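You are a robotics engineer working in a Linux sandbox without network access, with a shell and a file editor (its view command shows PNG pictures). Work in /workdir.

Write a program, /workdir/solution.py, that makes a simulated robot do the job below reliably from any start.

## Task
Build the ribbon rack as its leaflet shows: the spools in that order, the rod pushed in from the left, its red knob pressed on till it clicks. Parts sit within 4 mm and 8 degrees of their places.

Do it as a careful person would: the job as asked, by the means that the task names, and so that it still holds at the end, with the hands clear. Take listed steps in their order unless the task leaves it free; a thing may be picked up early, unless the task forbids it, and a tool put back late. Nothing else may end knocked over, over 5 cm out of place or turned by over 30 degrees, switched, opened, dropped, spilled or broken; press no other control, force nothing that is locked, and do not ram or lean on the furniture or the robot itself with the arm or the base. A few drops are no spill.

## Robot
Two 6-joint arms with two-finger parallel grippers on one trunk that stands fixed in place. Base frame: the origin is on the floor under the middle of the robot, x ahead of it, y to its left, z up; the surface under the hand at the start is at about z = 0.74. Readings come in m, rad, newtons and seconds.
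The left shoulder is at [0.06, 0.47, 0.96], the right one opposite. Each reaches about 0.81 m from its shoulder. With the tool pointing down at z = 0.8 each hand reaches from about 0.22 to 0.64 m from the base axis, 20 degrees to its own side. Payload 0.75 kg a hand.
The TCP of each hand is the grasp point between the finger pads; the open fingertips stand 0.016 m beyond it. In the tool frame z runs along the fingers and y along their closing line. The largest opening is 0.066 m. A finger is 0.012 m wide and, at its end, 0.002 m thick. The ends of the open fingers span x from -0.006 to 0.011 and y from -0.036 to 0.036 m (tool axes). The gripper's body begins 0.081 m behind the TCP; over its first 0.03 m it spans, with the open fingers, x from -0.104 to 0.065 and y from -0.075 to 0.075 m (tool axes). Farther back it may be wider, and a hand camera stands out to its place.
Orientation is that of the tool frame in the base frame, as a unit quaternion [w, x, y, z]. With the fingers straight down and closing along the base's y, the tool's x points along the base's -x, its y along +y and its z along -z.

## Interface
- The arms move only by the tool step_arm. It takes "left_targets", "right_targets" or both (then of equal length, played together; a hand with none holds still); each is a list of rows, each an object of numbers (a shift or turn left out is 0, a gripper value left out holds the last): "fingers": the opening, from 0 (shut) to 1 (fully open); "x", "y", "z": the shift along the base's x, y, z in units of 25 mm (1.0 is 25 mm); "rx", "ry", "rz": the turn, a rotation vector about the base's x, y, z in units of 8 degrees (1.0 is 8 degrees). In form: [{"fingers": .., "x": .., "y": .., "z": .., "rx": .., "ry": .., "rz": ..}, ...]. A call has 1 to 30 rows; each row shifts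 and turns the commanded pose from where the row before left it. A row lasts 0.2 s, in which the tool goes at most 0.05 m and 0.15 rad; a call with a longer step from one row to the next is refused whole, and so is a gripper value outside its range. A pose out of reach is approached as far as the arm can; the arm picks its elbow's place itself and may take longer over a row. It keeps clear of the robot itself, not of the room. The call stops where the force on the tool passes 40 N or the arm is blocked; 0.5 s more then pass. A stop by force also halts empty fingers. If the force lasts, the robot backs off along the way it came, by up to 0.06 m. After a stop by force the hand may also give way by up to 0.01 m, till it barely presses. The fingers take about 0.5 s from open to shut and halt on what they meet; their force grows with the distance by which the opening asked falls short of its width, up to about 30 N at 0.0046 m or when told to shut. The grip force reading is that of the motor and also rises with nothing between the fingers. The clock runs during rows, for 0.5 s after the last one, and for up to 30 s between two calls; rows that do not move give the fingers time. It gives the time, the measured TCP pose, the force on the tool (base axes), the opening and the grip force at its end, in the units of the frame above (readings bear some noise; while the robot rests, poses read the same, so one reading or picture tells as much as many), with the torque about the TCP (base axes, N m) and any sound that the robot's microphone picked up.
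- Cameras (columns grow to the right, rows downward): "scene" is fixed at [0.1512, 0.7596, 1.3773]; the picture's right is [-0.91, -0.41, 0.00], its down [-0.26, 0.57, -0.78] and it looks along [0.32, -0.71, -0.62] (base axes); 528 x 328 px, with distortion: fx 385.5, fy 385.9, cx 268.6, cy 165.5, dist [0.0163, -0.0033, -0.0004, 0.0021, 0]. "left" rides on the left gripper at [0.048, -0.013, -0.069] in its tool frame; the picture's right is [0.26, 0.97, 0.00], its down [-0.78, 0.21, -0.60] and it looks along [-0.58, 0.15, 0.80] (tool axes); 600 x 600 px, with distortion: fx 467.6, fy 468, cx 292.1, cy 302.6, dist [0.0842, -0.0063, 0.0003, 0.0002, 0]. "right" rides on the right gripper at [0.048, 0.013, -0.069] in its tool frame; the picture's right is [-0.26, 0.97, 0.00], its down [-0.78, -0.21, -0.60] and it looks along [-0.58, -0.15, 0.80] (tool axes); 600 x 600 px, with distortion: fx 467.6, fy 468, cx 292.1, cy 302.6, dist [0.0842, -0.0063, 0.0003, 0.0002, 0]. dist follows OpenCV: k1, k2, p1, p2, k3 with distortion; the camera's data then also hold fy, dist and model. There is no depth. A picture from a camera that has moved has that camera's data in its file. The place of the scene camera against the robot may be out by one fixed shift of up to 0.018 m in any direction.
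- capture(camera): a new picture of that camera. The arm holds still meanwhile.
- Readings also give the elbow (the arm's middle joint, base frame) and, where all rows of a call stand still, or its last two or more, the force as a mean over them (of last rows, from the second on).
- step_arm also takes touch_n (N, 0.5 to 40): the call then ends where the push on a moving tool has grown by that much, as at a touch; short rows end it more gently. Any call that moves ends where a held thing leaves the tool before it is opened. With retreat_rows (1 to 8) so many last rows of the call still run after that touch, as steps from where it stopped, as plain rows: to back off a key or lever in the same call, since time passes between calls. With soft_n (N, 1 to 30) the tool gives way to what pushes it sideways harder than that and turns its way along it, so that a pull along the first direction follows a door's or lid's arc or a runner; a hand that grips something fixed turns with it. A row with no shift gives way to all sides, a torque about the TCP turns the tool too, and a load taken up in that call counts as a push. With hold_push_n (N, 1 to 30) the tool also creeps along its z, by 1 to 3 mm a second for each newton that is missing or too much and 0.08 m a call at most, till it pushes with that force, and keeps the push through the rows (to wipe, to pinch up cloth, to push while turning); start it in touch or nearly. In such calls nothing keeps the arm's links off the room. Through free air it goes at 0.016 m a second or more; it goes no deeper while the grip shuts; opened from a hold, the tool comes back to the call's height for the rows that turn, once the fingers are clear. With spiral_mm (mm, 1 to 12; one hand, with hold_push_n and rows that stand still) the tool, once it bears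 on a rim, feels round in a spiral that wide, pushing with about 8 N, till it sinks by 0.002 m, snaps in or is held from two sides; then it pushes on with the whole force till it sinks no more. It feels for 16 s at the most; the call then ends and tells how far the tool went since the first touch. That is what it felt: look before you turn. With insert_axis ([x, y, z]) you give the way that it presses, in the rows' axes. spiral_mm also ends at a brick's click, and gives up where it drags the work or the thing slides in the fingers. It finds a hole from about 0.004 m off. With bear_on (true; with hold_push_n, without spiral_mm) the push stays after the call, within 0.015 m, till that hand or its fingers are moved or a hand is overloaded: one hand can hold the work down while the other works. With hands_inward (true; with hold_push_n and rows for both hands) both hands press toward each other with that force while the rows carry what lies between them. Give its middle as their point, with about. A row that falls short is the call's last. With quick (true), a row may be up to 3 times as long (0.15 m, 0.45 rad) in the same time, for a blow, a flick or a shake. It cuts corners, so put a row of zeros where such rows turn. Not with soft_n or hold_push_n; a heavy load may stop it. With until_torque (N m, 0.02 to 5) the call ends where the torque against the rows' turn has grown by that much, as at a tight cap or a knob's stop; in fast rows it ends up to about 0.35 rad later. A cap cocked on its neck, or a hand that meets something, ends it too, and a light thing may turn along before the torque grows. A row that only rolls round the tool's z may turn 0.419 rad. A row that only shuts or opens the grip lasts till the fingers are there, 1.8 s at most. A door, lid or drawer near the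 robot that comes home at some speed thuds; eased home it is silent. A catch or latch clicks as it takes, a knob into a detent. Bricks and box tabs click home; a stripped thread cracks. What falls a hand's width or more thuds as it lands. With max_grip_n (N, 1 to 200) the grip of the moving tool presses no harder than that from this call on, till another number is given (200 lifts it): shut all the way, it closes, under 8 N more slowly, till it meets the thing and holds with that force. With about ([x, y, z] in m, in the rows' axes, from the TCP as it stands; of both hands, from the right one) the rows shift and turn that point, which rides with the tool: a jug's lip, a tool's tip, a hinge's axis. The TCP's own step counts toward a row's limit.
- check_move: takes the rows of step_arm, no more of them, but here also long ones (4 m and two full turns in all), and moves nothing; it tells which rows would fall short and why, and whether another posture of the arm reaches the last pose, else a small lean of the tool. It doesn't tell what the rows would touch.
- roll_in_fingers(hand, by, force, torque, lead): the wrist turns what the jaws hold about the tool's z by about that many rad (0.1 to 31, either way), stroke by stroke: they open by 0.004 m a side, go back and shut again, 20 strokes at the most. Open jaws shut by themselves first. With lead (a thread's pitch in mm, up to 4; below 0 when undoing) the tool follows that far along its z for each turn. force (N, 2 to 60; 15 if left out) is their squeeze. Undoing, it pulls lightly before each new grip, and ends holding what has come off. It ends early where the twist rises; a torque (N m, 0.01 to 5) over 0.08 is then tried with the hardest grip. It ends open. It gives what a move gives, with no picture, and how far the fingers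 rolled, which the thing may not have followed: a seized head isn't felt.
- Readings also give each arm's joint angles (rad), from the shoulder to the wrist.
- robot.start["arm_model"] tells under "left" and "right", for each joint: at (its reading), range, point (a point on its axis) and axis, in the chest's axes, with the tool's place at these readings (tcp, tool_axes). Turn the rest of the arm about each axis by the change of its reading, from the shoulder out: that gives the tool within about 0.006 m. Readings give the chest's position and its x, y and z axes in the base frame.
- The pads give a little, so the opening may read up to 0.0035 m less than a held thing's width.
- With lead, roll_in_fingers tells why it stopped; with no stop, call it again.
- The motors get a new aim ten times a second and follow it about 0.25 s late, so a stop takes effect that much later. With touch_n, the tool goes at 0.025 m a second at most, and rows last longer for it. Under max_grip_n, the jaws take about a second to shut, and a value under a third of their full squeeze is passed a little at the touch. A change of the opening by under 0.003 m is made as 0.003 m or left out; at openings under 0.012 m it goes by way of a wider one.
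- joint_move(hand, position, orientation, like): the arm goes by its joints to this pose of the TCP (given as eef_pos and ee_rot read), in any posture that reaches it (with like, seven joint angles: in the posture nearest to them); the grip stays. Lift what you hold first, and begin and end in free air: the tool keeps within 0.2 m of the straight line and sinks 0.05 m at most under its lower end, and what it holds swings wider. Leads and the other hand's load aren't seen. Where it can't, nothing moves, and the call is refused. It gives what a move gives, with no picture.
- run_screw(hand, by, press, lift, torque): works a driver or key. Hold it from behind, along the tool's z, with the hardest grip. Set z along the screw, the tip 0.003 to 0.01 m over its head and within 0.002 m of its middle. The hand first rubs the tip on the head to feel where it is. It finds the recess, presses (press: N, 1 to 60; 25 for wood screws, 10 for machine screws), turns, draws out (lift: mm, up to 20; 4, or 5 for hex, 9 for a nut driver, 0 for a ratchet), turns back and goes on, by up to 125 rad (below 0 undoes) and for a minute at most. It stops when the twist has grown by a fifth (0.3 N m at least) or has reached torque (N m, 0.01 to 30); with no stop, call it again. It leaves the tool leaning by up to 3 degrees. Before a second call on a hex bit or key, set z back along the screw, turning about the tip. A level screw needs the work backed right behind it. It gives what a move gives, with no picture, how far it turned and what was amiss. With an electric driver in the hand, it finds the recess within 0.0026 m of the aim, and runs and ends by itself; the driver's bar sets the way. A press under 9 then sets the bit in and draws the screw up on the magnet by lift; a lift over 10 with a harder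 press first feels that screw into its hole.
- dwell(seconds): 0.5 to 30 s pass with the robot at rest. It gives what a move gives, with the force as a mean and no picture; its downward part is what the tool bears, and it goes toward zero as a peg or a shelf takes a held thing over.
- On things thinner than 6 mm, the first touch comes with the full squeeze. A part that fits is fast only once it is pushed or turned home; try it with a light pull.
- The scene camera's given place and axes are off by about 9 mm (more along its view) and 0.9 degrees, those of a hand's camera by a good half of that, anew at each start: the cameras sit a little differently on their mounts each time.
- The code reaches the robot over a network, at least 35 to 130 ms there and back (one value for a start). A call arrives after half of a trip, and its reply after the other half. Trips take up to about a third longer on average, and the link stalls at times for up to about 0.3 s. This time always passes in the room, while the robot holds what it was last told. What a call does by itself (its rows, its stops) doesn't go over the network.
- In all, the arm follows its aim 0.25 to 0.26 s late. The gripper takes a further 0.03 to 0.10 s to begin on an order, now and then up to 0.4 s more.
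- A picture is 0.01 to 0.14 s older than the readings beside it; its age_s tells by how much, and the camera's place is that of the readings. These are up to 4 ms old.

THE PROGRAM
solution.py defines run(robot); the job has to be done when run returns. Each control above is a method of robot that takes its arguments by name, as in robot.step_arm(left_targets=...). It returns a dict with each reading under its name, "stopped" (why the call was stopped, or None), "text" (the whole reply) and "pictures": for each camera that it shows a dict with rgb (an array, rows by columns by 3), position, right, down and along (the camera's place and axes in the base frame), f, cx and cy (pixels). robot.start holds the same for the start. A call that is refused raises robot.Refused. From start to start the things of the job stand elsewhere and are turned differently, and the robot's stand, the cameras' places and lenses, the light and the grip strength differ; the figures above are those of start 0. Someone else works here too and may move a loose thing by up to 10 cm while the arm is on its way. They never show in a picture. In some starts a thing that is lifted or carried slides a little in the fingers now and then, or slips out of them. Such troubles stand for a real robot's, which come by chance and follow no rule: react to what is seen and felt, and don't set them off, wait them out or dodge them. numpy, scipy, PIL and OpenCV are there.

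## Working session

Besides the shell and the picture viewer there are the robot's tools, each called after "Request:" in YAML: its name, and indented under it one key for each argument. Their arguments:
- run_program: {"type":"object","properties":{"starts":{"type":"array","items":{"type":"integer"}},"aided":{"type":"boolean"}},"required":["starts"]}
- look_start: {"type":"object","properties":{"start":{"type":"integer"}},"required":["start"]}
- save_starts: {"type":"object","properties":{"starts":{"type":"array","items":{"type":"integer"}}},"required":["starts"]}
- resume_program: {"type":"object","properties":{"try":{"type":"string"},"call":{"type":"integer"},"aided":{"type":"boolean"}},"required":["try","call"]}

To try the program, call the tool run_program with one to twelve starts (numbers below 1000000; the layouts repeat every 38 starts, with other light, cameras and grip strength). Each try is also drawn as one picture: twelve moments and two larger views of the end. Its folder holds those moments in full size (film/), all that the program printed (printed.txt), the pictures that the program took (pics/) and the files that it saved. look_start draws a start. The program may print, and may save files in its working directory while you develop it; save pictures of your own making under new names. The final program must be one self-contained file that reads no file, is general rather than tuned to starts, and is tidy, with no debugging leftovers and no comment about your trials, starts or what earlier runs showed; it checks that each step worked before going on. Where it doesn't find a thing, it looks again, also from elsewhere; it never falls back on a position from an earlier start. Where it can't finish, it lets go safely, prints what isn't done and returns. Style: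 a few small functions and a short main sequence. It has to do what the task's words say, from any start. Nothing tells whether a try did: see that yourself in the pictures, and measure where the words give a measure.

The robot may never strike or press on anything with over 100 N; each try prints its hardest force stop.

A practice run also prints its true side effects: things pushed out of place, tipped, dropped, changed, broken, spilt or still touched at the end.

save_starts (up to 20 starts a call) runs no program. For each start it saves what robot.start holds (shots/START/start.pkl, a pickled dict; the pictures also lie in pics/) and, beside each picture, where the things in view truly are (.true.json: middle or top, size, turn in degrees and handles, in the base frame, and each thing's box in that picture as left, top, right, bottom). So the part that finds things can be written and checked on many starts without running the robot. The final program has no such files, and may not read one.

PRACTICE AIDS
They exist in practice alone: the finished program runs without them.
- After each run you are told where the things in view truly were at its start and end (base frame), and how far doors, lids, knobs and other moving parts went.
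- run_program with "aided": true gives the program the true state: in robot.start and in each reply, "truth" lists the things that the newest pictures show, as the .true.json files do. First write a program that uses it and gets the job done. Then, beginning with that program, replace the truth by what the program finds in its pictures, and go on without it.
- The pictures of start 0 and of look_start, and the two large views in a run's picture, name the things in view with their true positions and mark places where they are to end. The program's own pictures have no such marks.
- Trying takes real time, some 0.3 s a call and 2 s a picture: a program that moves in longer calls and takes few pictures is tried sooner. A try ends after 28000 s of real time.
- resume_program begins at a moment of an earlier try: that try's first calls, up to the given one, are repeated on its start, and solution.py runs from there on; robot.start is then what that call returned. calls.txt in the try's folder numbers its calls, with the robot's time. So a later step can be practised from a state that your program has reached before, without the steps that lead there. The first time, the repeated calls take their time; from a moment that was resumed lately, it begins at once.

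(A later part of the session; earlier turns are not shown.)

View /workdir/runs/042_start3090/film.png

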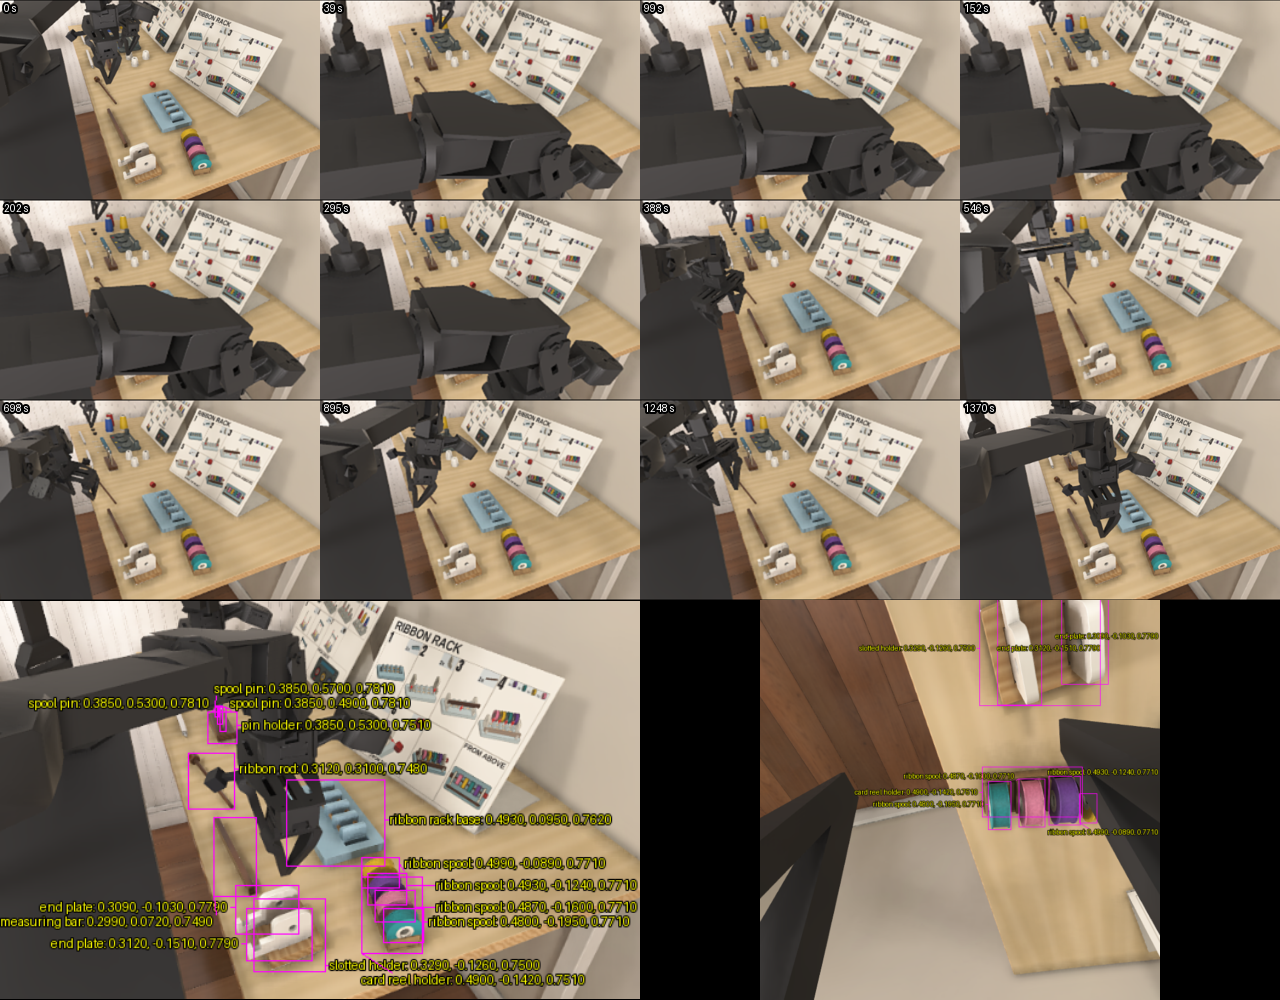

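View /workdir/runs/042_start3093/film.png

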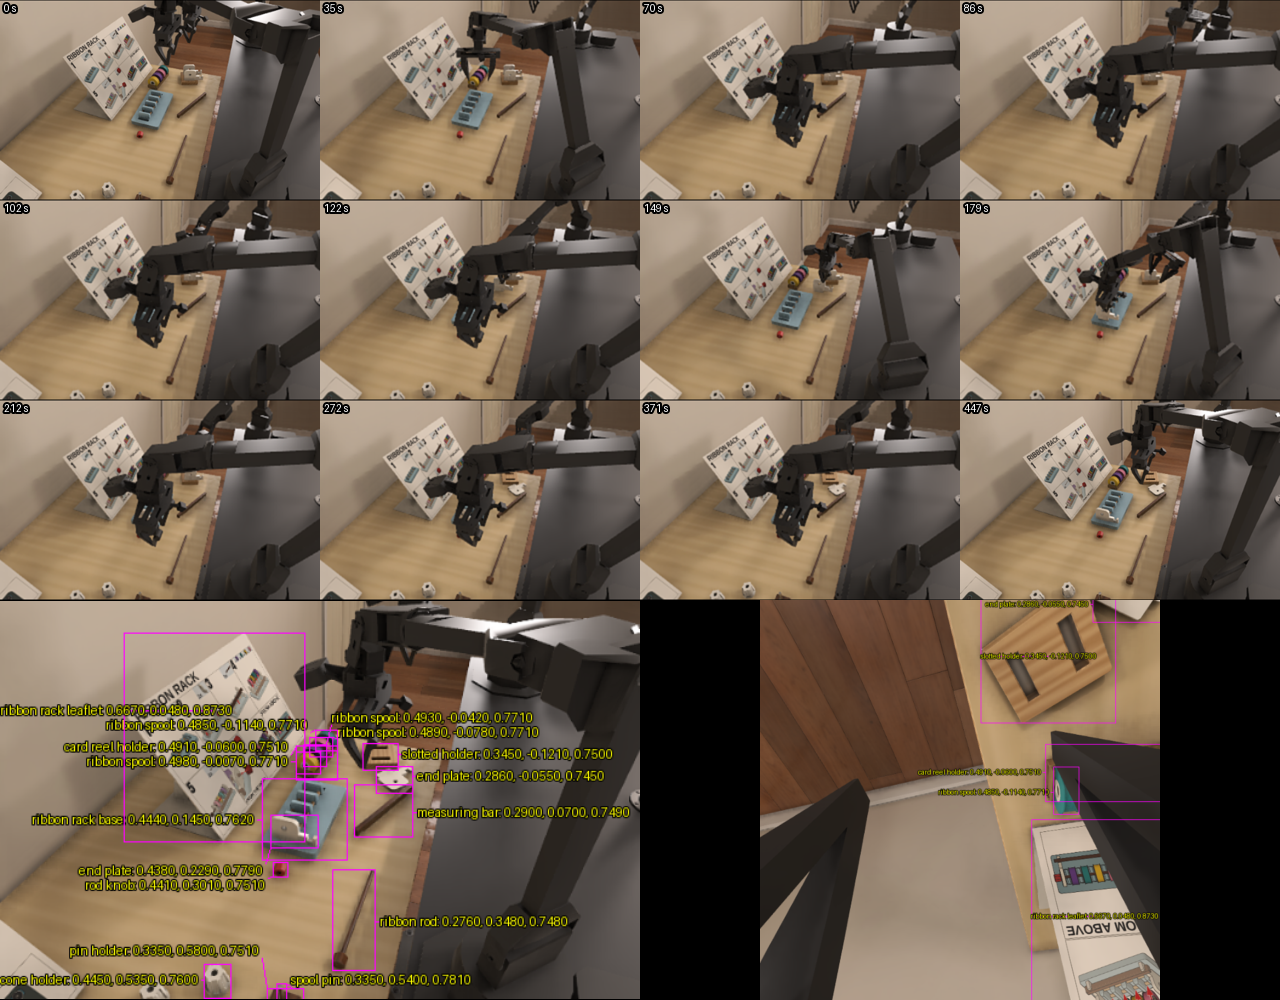

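```bash
cd /workdir && sed -n 420,800p solution.py
```

```text
                   for side in (-1, 1) for aside in (-1.5, 0, 1.5)) / 3
        strength = np.sqrt(dot(step, step) + 24 * step.var(-1))
        before, here, after = strength[:, :-2], strength[:, 1:-1], strength[:, 2:]
        peaks = (here > before) & (here >= after)
        best = (peaks * np.minimum(here, 0.6 * here ** 0.5) * np.exp(-grid[1:-1] ** 2 / 4.5)).argmax(1)
        before, here, after, peak, offset = (x[np.arange(self.count), best]
                                             for x in (before, here, after, peaks, steps[:, 1:]))
        offset += np.clip((after - before) / np.maximum(2 * here - before - after, 1e-6), -1, 1) * reach * self.zoom / 8
        return offset, np.clip((here - 0.06) / 0.2, 0, 1) * peak


class Fit:
    """A shape's pose in a view, refined from a guess with a given covariance.

    outline tells how much of the visible outline the picture bears out in the right colour, detail how much of
    all visible edges, apart how much of the outline stands against another colour, and share how much of the
    shape is in view. match sums it up; gloss at a grazing angle hides the colour, but not the edges.
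    """

    def __init__(self, view, shape, colour, guess, spread, screens=()):
        self.pose = guess
        self.match = self.outline = self.detail = self.apart = self.share = self.surprise = 0
        mask, prior = view.mask(colour), inv(block_diag(spread, 0.6 ** 2))
        start = None
        for reach in (30, 30, 22, 15, 15, 10, 7, 5, 3, 2, 1.5, 1, 1):
            if start is not None and reach > start:
                continue
            edges = Edges(view, shape, self.pose, screens)
            if edges.rim.sum() < 12:
                return
            if start is None:
                start = max(3, 2 * np.sqrt(dot(edges.slopes[:, :6] @ spread, edges.slopes[:, :6]).mean()))
                if reach > start:
                    continue
            offsets, weights = edges.by_colour(mask, reach) if reach > 3 else edges.by_contrast(reach)
            scale = reach * (1 if reach > 3 else edges.zoom)
            gone, step = np.r_[between(guess, self.pose), 0], np.zeros(7)
            for slack in (1.5, 0.6, 0.6, 0.6):
                weight = weights / (1 + ((offsets - edges.slopes @ step) / (slack * scale)) ** 2) / (2 * scale) ** 2
                covariance = inv(edges.slopes.T * weight @ edges.slopes + prior)
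                step = covariance @ (edges.slopes.T * weight @ offsets - prior @ gone)
            self.pose = self.pose @ twist(step[:6])
        on_edge = (abs(offsets - edges.slopes @ step) < 1.3 * scale) & (weights > 0.1)
        inside = edges.profile(mask, np.array([-4.0, -3.0])).max(1)[edges.rim]
        self.outline = (on_edge[edges.rim] & (inside >= 0)).mean() * min(1, 3 * (inside > 0).mean())
        self.detail, self.share = on_edge.mean(), edges.share
        area = mask[paint(np.zeros_like(mask), [view.pixels(carry(self.pose, solid)) for solid in shape.solids]) > 0]
        self.match = max(self.outline, (self.detail - 0.2) * ((area > 0).sum() > (area < 0).sum() / 3))
        self.apart = (edges.profile(mask, np.array([4.0]))[edges.rim] <= 0).mean()
        self.spread = covariance[:6, :6]

    def merit(self):
        return (self.match + self.detail) / 2 - self.surprise / 100


def candidates(view, camera, part, riders, rest, area):
    """Poses on the table at which a part and those that ride on it fill a patch of their colours, the best first."""
    kind, eye, level = part.kind, camera[:3, 3], rest[2, 3]
    solids = kind.shape.solids + [carry(rider.local, solid) for rider in riders for solid in rider.kind.shape.solids]
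    half, tile = int(1.2 * norm(kind.shape.corners, axis=1).max() / CELL) + 12, 40
    above = view.from_above(np.max([view.mask(one.colour) for one in [part] + riders], 0), camera, level)
    around = 36 + int(np.ptp(kind.shape.corners, axis=0)[:2].min() / CELL)
    ground = view.shows('table') | view.shows('blue') & (part.fell is not None)
    on_table = cv2.blur(view.from_above(ground, camera, level), (around, around)) > 0.1
    on_table &= area & view.table_top(camera) & (GRID[..., 0] < 0.635)
    padded, found = np.pad(above, half), []
    for corner in np.mgrid[:above.shape[0]:tile, :above.shape[1]:tile].reshape(2, -1).T:
        cells = np.s_[corner[0]:corner[0] + tile, corner[1]:corner[1] + tile]
        if (on_table[cells] & (above[cells] > 0)).sum() < 12:
            continue
        centre = GRID[0, 0] + (corner + tile / 2) * CELL
        for yaw in range(0, 360, 4 if half > 55 else 15):
            T = pose(np.r_[centre, 0]) @ turn('z', yaw) @ rest
            rays = [carry(T, solid) - eye for solid in solids]
            shadows = [((p * (level - eye[2]) / p[:, 2:] + eye)[:, :2] - centre)[:, ::-1] / CELL + half for p in rays]
            inside = paint(np.zeros((2 * half + 1,) * 2, np.float32), shadows)
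            ring = cv2.dilate(inside, np.ones((7, 7))) - inside
            patch = padded[corner[0]:, corner[1]:][:tile + 2 * half, :tile + 2 * half]
            scores = cv2.matchTemplate(patch, inside / inside.sum() - ring / max(1, ring.sum()), cv2.TM_CCORR)
            scores *= on_table[cells]
            T[:2, 3] = GRID[cells].reshape(-1, 2)[scores.argmax()]
            if scores.max() > 0.8:
                found.append((scores.max(), T))
    distinct = []
    for _, T in sorted(found, key=lambda item: -item[0]):
        if all(norm((T - other)[:3, 3]) > 0.03 or kind.misturn(inv(T) @ other) > 40 * DEG for other in distinct):
            distinct.append(T)
    return distinct[:8]


# ---------------------------------------------------------------- what is believed

class Belief:
    """An error-state Kalman filter over frames, each with six unknowns."""

    def __init__(self, count):
        self.frames, self.spread = [], np.zeros((6 * count, 6 * count))

    def enrol(self, frame):
        self.frames.append(frame)
        return slice(6 * len(self.frames) - 6, 6 * len(self.frames))

    def update(self, slopes, prior, step, posterior):
        """Takes in that a pose with these slopes and this prior was found a step away."""
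        gain = self.spread @ slopes.T @ inv(prior)
        self.spread -= gain @ (prior - posterior) @ gain.T
        self.spread = (self.spread + self.spread.T) / 2
        for frame in self.frames:
            frame.correct(gain[frame.block] @ step)


class Frame:
    """An uncertain pose that rides on a parent frame, or lies in the room if it has none."""

    def __init__(self, belief, parent=None, local=None):
        self.belief, self.block, self.parent, self.local = belief, belief.enrol(self), parent, local

    def correct(self, step):
        if self.local is not None:
            self.local = self.local @ twist(step)

    @property
    def pose(self):
        return self.parent.pose @ self.local if self.parent else self.local

    def slopes(self):
        """How the pose changes, in its own axes, with the filter's unknowns."""
        own = np.eye(len(self.belief.spread))[self.block]
        return own + adjoint(inv(self.local)) @ self.parent.slopes() if self.parent else own

    def seen_by(self, other):
        if other is None:
            return self.pose, self.slopes()
        T = inv(other.pose) @ self.pose
        return T, self.slopes() - adjoint(inv(T)) @ other.slopes()

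    def loosen(self, spread):
        self.belief.spread[self.block, self.block] += spread

    def reset(self, parent, local, spread):
        self.parent, self.local = parent, local
        self.belief.spread[self.block] = self.belief.spread[:, self.block] = 0
        self.loosen(spread)

    def attach(self, parent):
        change = np.eye(len(self.belief.spread))
        self.local, change[self.block] = self.seen_by(parent)
        self.parent, self.belief.spread = parent, change @ self.belief.spread @ change.T

    def tie(self, other, T, spread):
        """Takes in that this frame lies at T in another one, to within a covariance."""
        now, slopes = self.seen_by(other)
        prior = slopes @ self.belief.spread @ slopes.T + 1e-12 * np.eye(6)
        gain = prior @ inv(prior + spread)
        self.belief.update(slopes, prior, gain @ between(now, T), prior - gain @ prior)


# ---------------------------------------------------------------- arms

UPPER_ARM, FOREARM, HAND, BEND = 0.3059, 0.3, 0.1997, 0.1958
SPAN = 0.595             # the farthest that the wrist is sent from the shoulder
STIFFNESS = np.array([80, 200, 200, 55, 60, 15])    # of the joints, in N m / rad
WIDEST = 0.066
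HAND_SHAPE = hand_shape()
CLEAR = TABLE + 0.105    # all things on the table are lower than this


def upright(x, y, z, yaw=0, tilt=0):
    """A tool pose with the fingers down; a tilt swings their tips away from the camera."""
    return pose(np.stack(np.broadcast_arrays(x, y, z), -1)) @ turn('z', yaw) @ turn('y', 180 - np.asarray(tilt))


def camera_pose(picture):
    axes = Rotation.from_matrix(np.c_[picture['right'], picture['down'], picture['along']])
    return pose(np.array(picture['position']), axes.as_matrix())


def eased(rows):
    """Shares of the way after each row, starting and ending gently."""
    count = int(np.ceil(rows + min(3, 3 * np.sqrt(rows))))
    middles = np.arange(max(1, count)) + 0.5
    speeds = np.minimum(1, np.minimum(middles, middles[::-1]) / 3)
    return np.cumsum(speeds) / speeds.sum()


class Arm(Frame):
    """The true pose of a hand. Its unknowns are the errors of the joint readings."""

    def __init__(self, robot, belief, side):
        super().__init__(belief)
        self.robot, self.side, self.sign = robot, side, 1 if side == 'left' else -1
        self.shoulder = np.array([0.06, 0.47 * self.sign, 0.96])
        self.errors, self.sense = np.zeros(6), np.zeros(6)
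        self.load, self.hold, self.parked, self.gauged, self.heard = None, None, False, False, ''
        self.angles = self.inverse(self.reading(robot.start))
        self.aim, self.opening = self.angles + self.lag(self.angles), robot.start[side + '_opening']
        self.mount = inv(self.forward(self.angles)[0]) @ camera_pose(robot.start['pictures'][side])
        self.camera = Frame(belief, self, self.mount)
        self.loosen(np.diag(np.array([1.5, 1.5, 1.5, 3, 2.5, 2]) * DEG) ** 2)
        self.camera.loosen(doubt(self.mount, self.mount, 5, 0.5))

    def forward(self, angles):
        """The tool's pose at these joint angles, and its slopes in the tool's axes."""
        waist = spin('z', angles[0])
        forearm = waist @ spin('y', angles[1] + angles[2])
        rolled = forearm @ spin('z', angles[3])
        tool = rolled @ spin('y', angles[4]) @ spin('z', angles[5])
        elbow = self.shoulder + UPPER_ARM * (waist @ spin('y', angles[1] + BEND))[:, 2]
        wrist = elbow + FOREARM * forearm[:, 2]
        tip = wrist + HAND * tool[:, 2]
        axes = np.array([waist[:, 2], waist[:, 1], waist[:, 1], forearm[:, 2], rolled[:, 1], tool[:, 2]])
        levers = tip - [self.shoulder, self.shoulder, elbow, wrist, wrist, wrist]
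        return pose(tip, tool), np.c_[np.cross(axes, levers) @ tool, axes @ tool].T

    def wrist(self, T):
        return T[..., :3, 3] - HAND * T[..., :3, 2] - self.shoulder

    def inverse(self, T, span=UPPER_ARM + FOREARM):
        x, y, z = np.moveaxis(self.wrist(T), -1, 0)
        square = np.minimum(x * x + y * y + z * z, span ** 2)
        elbow = np.arccos(np.clip((square - UPPER_ARM ** 2 - FOREARM ** 2) / (2 * UPPER_ARM * FOREARM), -1, 1))
        waist = np.arctan2(y, x)
        upper = np.arctan2(np.hypot(x, y), z) - np.arctan2(FOREARM * np.sin(elbow), UPPER_ARM + FOREARM * np.cos(elbow))
        R = spin('y', -upper - elbow) @ spin('z', -waist) @ T[..., :3, :3]
        return np.stack([waist, upper - BEND, elbow + BEND, np.arctan2(R[..., 1, 2], R[..., 0, 2]),
                         np.arccos(np.clip(R[..., 2, 2], -1, 1)), np.arctan2(R[..., 2, 1], -R[..., 2, 0])], -1)

    def joints(self, T):
        """The joints' readings at which the tool truly is at T."""
        return self.inverse(T, SPAN) - self.errors

    def strain(self, T):
        """How awkward tool poses are for this arm; infinite where it cannot take them."""
        angles, span = np.abs(self.inverse(T) - self.errors), norm(self.wrist(T), axis=-1)
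        able = ((span < 0.59) & (span > 0.16) & (angles[..., 3] < 2) & (angles[..., 5] < 2.9)
                & (angles[..., 4] > 0.3) & (angles[..., 4] < 2.1))
        return np.where(able, (np.maximum(0, span - 0.56) / 0.025) ** 2 + (angles[..., 5] / 2.9) ** 6
                        + (np.maximum(0, 0.6 - angles[..., 4]) / 0.25) ** 2, np.inf)

    @property
    def pose(self):
        return self.forward(self.angles + self.errors)[0]

    def slopes(self):
        return self.forward(self.angles + self.errors)[1] @ super().slopes()

    def correct(self, step):
        self.errors += step

    def reading(self, reply):
        rotation = Rotation.from_quat(np.roll(reply[self.side + '_ee_rot'], -1)).as_matrix()
        return pose(np.array(reply[self.side + '_eef_pos']), rotation)

    def note(self, T):
        """Takes in a reading of the tool's pose. The joints' errors drift as the arm moves."""
        angles = self.inverse(T)
        self.loosen(np.eye(6) * 4e-6 * norm(angles - self.angles))
        self.angles = angles

    def look(self):
        picture = self.robot.capture(camera=self.side)['pictures'][self.side]
        self.note(camera_pose(picture) @ inv(self.mount))
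        return View(picture)

    def lag(self, angles):
        """How far the joints stay behind their aim, by sag and by friction against their last movement."""
        lever = norm(self.wrist(self.forward(angles)[0])[:2])
        return (np.array([0, -46 * lever, -7, 0, 0, 0]) + self.sense * (3.6, 22 * lever, 4, 2, 1.5, 4.7)) / 1000

    def rows(self, path):
        """The rows that lead the joints through a list of angles, allowing for their lag."""
        rows, turned = [], self.angles.copy()
        for angles in path:
            moves = abs(angles - turned) > 0.0015
            self.sense[moves], turned[moves] = np.sign(angles - turned)[moves], angles[moves]
            before, self.aim = self.forward(self.aim)[0], angles + self.lag(angles)
            after = self.forward(self.aim)[0]
            rotation = Rotation.from_matrix(after[:3, :3] @ before[:3, :3].T).as_rotvec()
            steps = np.r_[(after - before)[:3, 3] / 0.025, rotation / (8 * DEG)]
            count = int(max(norm(steps[:3]) / 1.9, norm(steps[3:]) / 1.03)) + 1
            rows += [dict(zip(('x', 'y', 'z', 'rx', 'ry', 'rz'), (steps / count).tolist())) for _ in range(count)]
        return rows

    def take_in(self, reply, touching):
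        """Notes where a move ended. In touch the joints trail their aim by more than the lag, so the aim is kept."""
        self.note(self.reading(reply))
        self.opening, self.heard = reply[self.side + '_opening'], self.heard + str(reply.get('heard') or '')
        if reply['stopped'] or not touching:
            self.aim = self.angles + self.lag(self.angles)

    def send(self, rows, touching=False, opening=None):
        if opening is not None:
            rows[0]['fingers'] = min(1.0, float(opening / WIDEST))
        for first in range(0, len(rows), 30):
            reply = self.robot.step_arm(**{self.side + '_targets': rows[first:first + 30]})
            self.take_in(reply, touching or first + 30 < len(rows))
            if reply['stopped']:
                raise Trouble(f'the {self.side} arm stopped: {reply["stopped"]}')

    def line(self, T, speed):
        """Joint angles along a straight way to T, at a speed in mm a row."""
        start, step = self.pose, between(self.pose, T)
        shares = eased(max(norm(step[:3]) / (speed * MM), norm(step[3:]) / 0.08))
        return self.joints(start @ twist(shares[:, None] * step))

    def curve(self, start, T):
        """Joint angles along the joints' direct way from some angles to T."""
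        change = self.joints(T) - start
        poses = [self.forward(start + share * change)[0] for share in np.linspace(0, 1, 11)]
        rows = 10 * max(max(norm(step[:3]) / 0.034, norm(step[3:]) / 0.115) for step in map(between, poses, poses[1:]))
        return start + eased(rows)[:, None] * change

    def glide(self, T, speed=15, touching=False, opening=None):
        self.send(self.rows(self.line(T, speed)), touching, opening)

    def feed(self, T, side, rim=0, tip=np.eye(4)):
        """Brings the tool to T from one side, in short steps that trim out what the joints' friction leaves over.

        A tip that rides on the tool is kept in line till it is past a rim, so many mm short of its goal; from
        there on the hole guides it. The feed ends early where the tool is held up.
        """
        trim, gaps, wanted = np.zeros(3), [], None
        while len(gaps) < 36:
            miss = ((self.pose - T) @ tip)[:3, 3] / MM
            gap = miss @ side
            gaps.append(gap)
            astray, guided, behind = miss - gap * side, gap < rim - 3, 0 if wanted is None else gap - wanted
            stalled = len(gaps) > 4 and gaps[-4] - gap < 0.7 and not 0 < rim < gap - 4
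            if gap < 1 or stalled and (gap < 2.5 or trim @ side < -4.5):
                break
            trim = np.clip(trim - 0.5 * (behind * side + astray * (not guided)), -6, 6)
            in_line = norm(astray) < 0.8 + 0.03 * len(gaps)
            wanted = max(gap - (5 if guided else 3 if in_line else 2), rim if gap > rim - 1 and not in_line else 0)
            self.send(self.rows([self.joints(shift(*trim + wanted * side) @ T)]), touching=True)

    def give(self, force):
        """How far the joints' aim must lie beyond them for the tool to press with a force."""
        T, slopes = self.forward(self.angles)
        return force @ T[:3, :3] @ slopes[:3] / STIFFNESS

    def raised(self, T):
        """T, lifted so that the hand and its load clear all things on the table, even if the load sags."""
        load = carry(self.load.local, self.load.kind.shape.corners) if self.load else np.zeros((0, 3))
        points = carry(T, np.r_[load, [(0, 0, 0.02)]])
        lowest = (points[:, 2] - 0.25 * norm(points[:, :2] - T[:2, 3], axis=1)).min()
        return shift(z=max(0, CLEAR - lowest) / MM) @ T

    def travel(self, T):
        """Goes up, across and down to T; empty fingers open on the way."""
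        path, above = list(self.line(self.raised(self.pose), 25)), self.raised(T)
        path += list(self.curve(path[-1], above))
        path += list(self.curve(path[-1], T))
        self.parked = False
        self.send(self.rows(path), opening=None if self.load else WIDEST)

    def vantage(self, point, distance, heading=0, tilt=-15, either_way=False, shun=None):
        """A pose from which the camera sees a point, as near to a given heading and tilt as the arm allows.

        It keeps its distance from a hand whose pose is given as shun.
        """
        yaws, tilts, farther = np.meshgrid(np.arange(-135, 136, 15), np.arange(-20, 31, 5), [1, 1.15, 1.3, 1.5])
        poses = upright(0, 0, 0, yaws, tilts)
        ray = distance * farther[..., None, None] * (0, -0.08, 1)
        poses[..., :3, 3] = point - carry(poses @ self.camera.local, ray)[..., 0, :]
        poses[..., 2, 3] = np.maximum(poses[..., 2, 3], CLEAR + 0.02)
        astray = (yaws - heading + 90) % 180 - 90 if either_way else yaws - heading
        cost = self.strain(poses) + (astray / 25) ** 2 + ((tilts - tilt) / 20) ** 2 + 20 * (farther - 1)
        cost[poses[..., 0, 3] < 0.21] = np.inf
        if shun is not None:
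            apart = norm(((poses - shun) @ shift(z=-95))[..., :3, 3], axis=-1)
            cost += (np.maximum(0, 0.235 - apart) / 0.012) ** 2
        if cost.min() == np.inf:
            raise Trouble(f'the {self.side} hand cannot look at {point.round(2)}')
        return self.raised(poses.reshape(-1, 4, 4)[cost.argmin()])

    def park(self, aside=0.46):
        self.travel(upright(0.31, aside * self.sign, 0.99))
        self.parked = True

    def fingers(self):
        return finger_shape(self.opening)
```

```bash
cd /workdir && sed -n 800,1230p solution.py
```

```text
        return finger_shape(self.opening)

    def grip(self, opening):
        self.send([{}], True, opening)


# ---------------------------------------------------------------- the parts on the table

WORK_AREA = 0.48    # things farther than this from the base belong to other kits
# Where to look for a missing part: distance ahead, distance to either side of the base, and heading.
SWEEP = [(0.28, 0.05, 90), (0.42, 0.22, 0), (0.27, 0.25, 90), (0.57, 0.12, 0), (0.42, 0.04, 0), (0.42, 0.36, 0),
         (0.56, 0.28, 45)]


class Part(Frame):
    """A part rides on a hand while it is held and on the base once it is fitted."""

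    def __init__(self, belief, name, kind, colour, place=None):
        super().__init__(belief)
        self.name, self.kind, self.colour, self.place = name, kind, colour, place
        self.holder = self.fell = None
        self.handled = self.missed = self.seated = False

    def loosen(self, spread):
        """A round part's roll about its own axis is left as it is."""
        keep = np.array([1, 1, 1, 1, self.kind not in (SPOOL, ROD, KNOB), 1])
        super().loosen(spread * keep * keep[:, None])

    def stir(self, mm, degrees):
        """Allows for the part having moved: between the fingers, in the rack or on the table."""
        if isinstance(self.parent, Arm):
            self.loosen(doubt(self.local, PAD, (mm, mm / 20, mm), (degrees / 10, degrees, degrees / 10)))
        elif self.parent and self.kind is ROD:
            self.loosen(doubt(self.local, self.local, (mm / 8, mm, mm / 8), degrees / 25))
        elif self.parent:
            roll = degrees / 4 if self.kind is BAR else degrees
            self.loosen(doubt(self.local, self.local, mm, (degrees, roll, degrees)))
        else:
            self.loosen(doubt(self.local, pose(self.local[:3, 3]), (mm, mm, 0), (0, 0, degrees)))

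    def middle(self):
        corners = self.kind.shape.corners
        return carry(self.pose, (corners.min(0) + corners.max(0))[None] / 2)[0]

    def strayed(self):
        """Whether the part may no longer lie the way that it came."""
        return self.handled or self.missed

    def askew(self, points):
        """Whether the part may lie at any angle and on other things at these points, as it fell near them."""
        return self.fell is not None and norm(points[..., :2] - self.fell[:2], axis=-1) < 0.13

    def rolls(self):
        """The turns to try on an eight-sided part that neither the fingers nor the table hold by a flat."""
        free = isinstance(self.parent, Part) or self.askew(self.middle()) or abs(self.pose[2, 1]) > 0.7
        return turn('y', [0, -11, 11, 22] if free and self.kind in (ROD, KNOB) else [0])

    def rests(self):
        """The ways to lie that are worth looking for, each with the cells of the GRID where it is."""
        upright, *others = self.kind.rests
        if self.kind.nest and not self.handled:
            upright = shift(z=4) @ upright
        rests = [(rest, True) for rest in [upright] + others * self.strayed()]
        if self.fell is not None:
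            tilts = [np.eye(4), *turn('x', [-28, 28]), *turn('y', [-28, 28])]
            rests += [(shift(z=rise) @ pose(rest[:3, 3], (tilt @ rest)[:3, :3]), self.askew(GRID))
                      for rest in self.kind.rests for tilt in tilts for rise in (6, 28)]
        return rests

    def nested(self):
        return self.kind.nest and not self.handled and abs(self.local[2, 1]) < 0.5

    def suppose(self, T, mm, degrees):
        """Takes it that the part rests at T, give or take a slide and a turn."""
        self.parent, self.local = None, T
        height, tilt = (10, 15) if self.askew(self.middle()) else (1.5, 2.5) if self.nested() else (0.4, 0.3)
        self.reset(None, T, doubt(T, pose(T[:3, 3]), (mm, mm, height), (tilt, tilt, degrees)))
        if self.nested():
            self.holder = T

    def forget(self):
        self.parent, self.local, self.seated = None, None, False
        if not self.handled:
            self.holder = None

    def fall(self):
        """Takes it that the part lies somewhere beneath where it was."""
        self.fell, self.seated = self.middle(), False
        self.suppose(shift(z=(TABLE - self.middle()[2]) / MM + 25) @ self.pose, 40, 30)

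    def surface(self):
        """A fallen part's height is hard to tell, but it cannot lie in the table."""
        if self.fell is not None:
            sunk = TABLE - carry(self.pose, self.kind.shape.corners)[:, 2].min()
            self.local = shift(z=max(0, sunk) / MM) @ self.local

    def height_over(self, T):
        """How many mm the part's higher end stands over where a pose has it."""
        miss = inv(T) @ self.pose
        return (miss[2, 3] + (miss[2, 1] * self.kind.shape.corners[:, 1]).max()) / MM

    def lies_at(self, T):
        miss = inv(T) @ self.pose
        low = self.height_over(T) < self.kind.slack
        return low and norm(miss[:2, 3]) < 3.2 * MM and self.kind.misturn(miss) < 7 * DEG

    def inside(self, T):
        """Whether the part has sunk past the rim of its place at T."""
        return norm((inv(T) @ self.pose)[:2, 3]) < 9 * MM and abs(self.height_over(T)) < self.kind.entry[2] - 4


def levelled(T, rest):
    """The pose nearest to T that rests on the table in a given way."""
    R = T[:3, :3] @ rest[:3, :3].T
    return pose(T[:3, 3] * (1, 1, 0), spin('z', np.arctan2(R[1, 0] - R[0, 1], R[0, 0] + R[1, 1]))) @ rest


def heading_of(direction):
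    return np.arctan2(direction[1], direction[0]) / DEG


def overlap(part, T, other, U):
    return other.kind.shape.holds(carry(inv(U) @ T, part.kind.shape.points), 8 * MM).mean() > 0.3


class Bench:
    """Both arms, the base and the parts, and the looking that keeps their poses up to date."""

    def __init__(self, robot):
        self.robot, self.belief = robot, Belief(5 + len(STEPS))
        self.left, self.right = self.arms = [Arm(robot, self.belief, side) for side in SIDES]
        self.base = Part(self.belief, 'base', BASE, 'blue')
        self.parts = [Part(self.belief, *step) for step in STEPS]
        self.bare = np.zeros(GRID.shape[:2], bool)

    def known(self, but=None):
        return [part for part in [self.base] + self.parts if part is not but and part.local is not None
                and (part.parent is not self.base or self.base.local is not None)]

    def fitted(self):
        return [part for part in self.parts if part.parent is self.base]

    def active(self, but=None):
        return [arm for arm in self.arms if arm is not but and not arm.parked]

    def obstacles(self, but=None):
        holders = [(part.kind.nest, part.holder) for part in self.parts if part.holder is not None]
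        return [(part.kind.shape, part.pose) for part in self.known(but)] + holders

    def fit(self, arm, view, shape, colour, guess, slopes, screens=()):
        """Fits a shape that is expected at a pose in the camera's frame; also gives the filter's update."""
        prior = slopes @ self.belief.spread @ slopes.T + doubt(guess, guess, 0.2, 0.15)
        fit = Fit(view, shape, colour, guess, prior, [(other, inv(arm.camera.pose) @ T) for other, T in screens])
        step = between(guess, fit.pose)
        fit.surprise = step @ inv(prior) @ step
        if fit.surprise > 60:
            fit.match = fit.outline = 0
        return fit, lambda: self.belief.update(slopes, prior, step, fit.spread)

    def gauge(self, arm, view):
        """Finds the camera's place on the hand from the fingers' outline."""
        fit, update = self.fit(arm, view, finger_shape(arm.opening, -34), 'black', *arm.seen_by(arm.camera))
        if fit.outline > 0.93:
            update()
            arm.gauged = True

    def fit_part(self, arm, view, part):
        screens = self.obstacles(part) + [(arm.fingers(), arm.pose)]
        for other in self.active(but=arm):
            screens += [(other.fingers(), other.pose), (HAND_SHAPE, other.pose)]
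        guess, slopes = part.seen_by(arm.camera)
        results = [self.fit(arm, view, part.kind.shape, part.colour, guess @ roll, adjoint(inv(roll)) @ slopes, screens)
                   for roll in part.rolls()]
        return max(results, key=lambda result: result[0].merit())

    def observe(self, arm, view, part, least=0.55, loose=None):
        """Refines a part's pose from a view. Gives the fit, with a match of 0 if the view doesn't bear it out.

        If the view is better explained by a jolt to a loose thing (the part, or what it rides on) or to the
        arm that looks, that is believed.
        """
        fit, update = self.fit_part(arm, view, part)
        if loose and fit.share > 0.12 and fit.merit() < 0.75:
            spread = self.belief.spread.copy()
            loose.stir(6, 6)
            arm.loosen(np.eye(6) * (0.3 * DEG) ** 2)
            jolted = self.fit_part(arm, view, part)
            if jolted[0].match > least and jolted[0].merit() > fit.merit() + 0.15:
                fit, update = jolted
            else:
                self.belief.spread = spread
        if fit.match < least or fit.share < 0.12:
            fit.match = 0
            return fit
        update()
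        if part.nested():
            part.holder = part.pose
        return fit

    def discover(self, arm, view, parts):
        """Looks for parts anywhere in a view. Where several guesses fit one patch, the best has it.

        Of the two plates, one that has been handled goes first, as only that one can have left its holder.
        """
        guesses, claimed = [], [(part, part.pose) for part in self.known() if part not in parts]
        for part in parts:
            riders = [other for other in self.parts if other.parent is part]
            for rest, area in part.rests():
                for T in candidates(view, arm.camera.pose, part, riders, rest, area):
                    part.suppose(T, 40, 30)
                    if self.base.local is not None and norm(part.middle() - self.base.middle()) > WORK_AREA:
                        continue
                    fit = self.fit_part(arm, view, part)[0]
                    if min(fit.match, fit.apart) > 0.6 and fit.share > 0.3:
                        T = arm.camera.pose @ fit.pose
                        T = T if part.askew(part.middle()) else levelled(T, rest)
                        rank = fit.outline + fit.detail + 0.2 * (part.kind is PLATE and part.handled)
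                        guesses.append((rank, fit, part, T, 0.3 if riders else 0.5))
            part.forget()
        for _, fit, part, T, share in sorted(guesses, key=lambda guess: -guess[0]):
            if part.local is None and not any(other.colour == part.colour and overlap(part, T, other, U)
                                              for other, U in claimed):
                claimed.append((part, T))
                part.suppose(T, 40, 10)
                clear = fit.outline * fit.detail * fit.apart > part.kind.clarity * (0.8 if part.strayed() else 1)
                if not (clear and fit.share > share and self.observe(arm, view, part, 0.6).match):
                    part.forget()

    def scan(self, arm, view):
        """Refines what is known, looks for what is not, and notes where the table is bare.

        Rod and bar look alike: they serve as no landmarks, and while one is missing the other is judged anew.
        """
        if not arm.gauged:
            self.gauge(arm, view)
        for part in self.known():
            loose = part.parent is None and part is not self.base
            rivals = [other for other in self.parts if other.colour == part.colour and other.kind is not part.kind]
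            if loose and rivals:
                part.stir(3, 2)
            fit = self.observe(arm, view, part, loose=None if part.parent else part)
            if loose and fit.share > 0.6 and (not fit.match or any(other.local is None for other in rivals)):
                part.forget()
        for group in ([self.base], self.parts):
            self.discover(arm, view, [part for part in group if part.local is None])
        self.note_bare(arm, view)

    def note_bare(self, arm, view):
        self.bare |= view.from_above(view.shows('table'), arm.camera.pose, TABLE) > 0.9

    def use(self, arm):
        """Makes room for an arm to work."""
        for other in self.active(but=arm):
            other.park()

    def peer(self, arm, *args, **options):
        T = arm.vantage(*args, **options)
        self.use(arm)
        arm.travel(T)
        return arm.look()

    def nearer(self, point):
        """The empty hand to look at a point with; near the middle, the one that is out already."""
        return max(self.arms, key=lambda arm: (not arm.load, point[1] * arm.sign - 0.12 * arm.parked))

    def search(self, wanted, points, distance=0.38):
        """Looks at one point after another till the wanted parts are found."""
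        for x, y, heading in points:
            if all(part.local is not None for part in wanted):
                return
            point = np.array([x, y, TABLE])
            arm = self.nearer(point)
            with suppress(Trouble):
                self.scan(arm, self.peer(arm, point, distance, heading, either_way=True))

    def surroundings(self):
        y = 0.05 if self.base.local is None else self.base.pose[1, 3]
        return [(x, y + side * aside, heading) for x, aside, heading in SWEEP for side in (-1, 1)]

    def locate(self, part):
        """Finds a part afresh, in a view that is centred on it."""
        long = part.kind in (BAR, ROD)
        distance = 0.19 + part.kind.length / 2
        for attempt in range(4):
            self.search([part], self.surroundings())
            if part.local is None:
                part.missed = True
                break
            point, arm = part.middle(), self.nearer(part.middle())
            heading = heading_of(part.pose[:, 1]) if long else -20 * arm.sign
            view = self.peer(arm, point, distance, heading + (0, 0, 40, -40)[attempt], either_way=True)
            part.forget()
            self.scan(arm, view)
            if part.local is None:
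                self.search([part], [(*point[:2], 0), (*point[:2], 90)])
            elif norm(part.middle() - point) < 0.055 and self.orient(part):
                return part.surface()
        raise Trouble(f'the {part.name} was not found')

    def orient(self, part):
        """Settles which way round a part lies, where its outline hardly shows it; tells whether that is clear now."""
        if part.kind is BAR and part.strayed():
            return self.orient_bar(part)
        return part.kind is not KNOB or self.orient_knob(part)

    def orient_knob(self, knob):
        """Looks at an end of the knob to tell which one has the hole."""
        arm = self.nearer(knob.middle())
        view = self.peer(arm, knob.middle(), 0.2, heading_of(knob.pose[:, 1]), tilt=10, either_way=True)
        knob.forget()
        self.discover(arm, view, [knob])
        if knob.local is None:
            return False
        T = inv(arm.camera.pose) @ knob.pose
        facing = unit(inv(T)[:3, 3])[1]
        middle, rim = (sample(view.log[..., 0], view.pixels(carry(T, np.array(ring) * MM))).mean()
                       for ring in (lathe([(10 * np.sign(facing), radius)], 12) for radius in (1.5, 7.8)))
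        if (middle < rim - 0.2) != (facing > 0):
            knob.suppose(knob.pose @ turn('z', 180), 3, 5)
        return abs(facing) > 0.35

    def orient_bar(self, bar):
        """Looks slantwise at an end of the bar to tell which of its two outlines the notch breaks."""
        def clearness(y, heading):
            end = bar.pose @ shift(y=y)
            arm = self.nearer(end[:3, 3])
            eye = (inv(end) @ arm.vantage(end[:3, 3], 0.2, heading, 10) @ arm.camera.local)[:3, 3]
            return abs(eye[0] * eye[2]) / norm(eye) ** 3

        y, heading = max(product((-85, 85), range(-135, 136, 45)), key=lambda option: clearness(*option))
        point = (bar.pose @ shift(y=y))[:3, 3]
        arm = self.nearer(point)
        view = self.peer(arm, point, 0.2, heading, 10)
        bar.stir(3, 2)
        if not self.observe(arm, view, bar, loose=bar).match:
            return False
        T, breaks = inv(arm.camera.pose) @ bar.pose, []
        x, _, z = inv(T)[:3, 3]
        for face in (-1, 1):
            strip = box([-5 * face * np.sign(x * z)], y + np.array([-12, -10, -2, 2, 10, 12]), [7 * face])
            colours = sample(view.log, view.pixels(carry(T, np.array(strip) * MM)))
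            before, notch, after = colours.reshape(3, 2, 3).mean(1)
            breaks.append(min(norm(notch - before), norm(notch - after)))
        if breaks[1] > breaks[0]:
            bar.suppose(bar.pose @ turn('y', 180), 3, 2)
        return max(breaks) > 1.5 * min(breaks)

    def survey(self):
        """Calibrates both arms on their own fingers and on the base, and looks round."""
        for arm in self.arms:
            self.scan(arm, arm.look())
        self.search([self.base], [(0.45, y, 0) for y in (0.05, -0.1, 0.2, -0.25)])
        self.locate(self.base)
        for arm in sorted(self.arms, key=lambda arm: arm.parked):
            middle = self.base.middle()
            for x, y, distance, heading in [(0, 0, 0.26, -70), (-0.03, 0.22, 0.36, 0), (-0.16, 0.08, 0.38, -75)]:
                with suppress(Trouble):
                    self.scan(arm, self.peer(arm, middle + (x, y * arm.sign, 0), distance, heading * arm.sign))


# ---------------------------------------------------------------- choosing arm, grip and where to set down

PLAY = 8 * MM            # how much wider than a part the fingers open round it
GRAZE = 50               # the cost of a grip in which the hand might brush against something
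FINGERS = np.r_[finger_shape(0).corners, finger_shape(0).points[::9]]
BODY = MM * np.array(box(np.linspace(-104, 65, 5), np.linspace(-75, 75, 5), [-81]) + box((-104, 65), (-75, 75), [-111])
                     + box((30, 72), (-35, 0, 35), [-55]))


def cells(points):
    index = np.clip(np.rint((points[..., :2] - GRID[0, 0]) / CELL).astype(int), 0, np.array(GRID.shape[:2]) - 1)
    return index[..., 0], index[..., 1]


def widened(image, mm):
    size = 2 * round(mm * MM / CELL) + 1
    return cv2.dilate(np.float32(image), cv2.getStructuringElement(cv2.MORPH_ELLIPSE, (size, size)))


class Relief:
    """The heights of all that a hand must keep off while it handles a part."""

    def __init__(self, bench, part, more=()):
        self.known = self.heights(bench.obstacles(part) + list(more))
        explained = widened(np.maximum(self.known, self.heights([(part.kind.shape, part.pose)])) > TABLE + MM, 35)
        strange = widened(-widened(bench.bare + explained > 0, 3), 6) == 0
        self.known[GRID[..., 0] < 0.181] = 0.85    # the robot's own platform
        self.solid = -widened(-self.known, 3)
        self.wary = np.maximum(widened(self.known, 5), strange * (TABLE + 0.085))
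        self.free = widened((self.known > TABLE + MM) | (widened(bench.bare, 3) == 0), 15) == 0

    @staticmethod
    def heights(things):
        heights = np.full(GRID.shape[:2], TABLE, np.float32)
        solids = [carry(T, solid) for shape, T in things for solid in shape.solids]
        for corners in sorted(solids, key=lambda corners: corners[:, 2].max()):
            paint(heights, [(corners[:, :2] - GRID[0, 0])[:, ::-1] / CELL], corners[:, 2].max())
        return heights

    def effort(self, arm, kind, places, allowed=True):
        """The cost of each of a kind's grips on a part at each of some places; infinite if it cannot be taken."""
        cost = np.full((len(places), len(kind.grips)), np.inf)
        usable = np.flatnonzero(allowed & ((places[0] @ kind.grips)[:, 2, 2] < -np.cos(52 * DEG)))
        T = places[:, None] @ kind.grips[usable]
        tilt, lean = np.arcsin(-T[..., 2, 0]) / DEG, np.arcsin(T[..., 2, 1]) / DEG
        value = arm.strain(T) + ((tilt - kind.tilt) / 25) ** 2 + (lean / 15) ** 2 + 1.5 * (kind.widths[usable] > 0.04)
        able = np.nonzero(np.isfinite(value))
        apart = (kind.widths[usable][able[1], None, None] + PLAY) / 2 * np.sign(FINGERS) * (0, 1, 0)
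        points = np.concatenate([carry(T[able], FINGERS + apart), carry(T[able], BODY)], 1)
        for heights, extra in [(self.wary, 2), (self.known, GRAZE), (self.solid, np.inf)]:
            value[able] += np.where((points[..., 2] < heights[cells(points)]).any(1), extra, 0)
        cost[:, usable] = value
        return cost

    def spots(self, kind, rest):
        """Poses between the arms in which a part can be set down."""
        x, y, yaw = np.mgrid[250:480:30, -160:260:30, 0:360:15].reshape(3, -1)
        poses = pose(np.c_[x, y, 0 * x] * MM) @ turn('z', yaw) @ rest
        return poses[self.free[cells(carry(poses, kind.shape.points[::8]))].all(1)]


class Leg:
    """One arm's carrying of a part: to a spot on the table, or into the rack if there is no spot."""

    def __init__(self, cost, bench, part, arm, take, leave, spot=None):
        self.cost, self.base, self.part, self.arm, self.take, self.spot = cost, bench.base, part, arm, take, spot
        self.twin = part.kind.grips[leave] @ inv(part.kind.grips[take])

    def goal(self):
        return self.base.pose @ self.part.place if self.spot is None else self.spot
```

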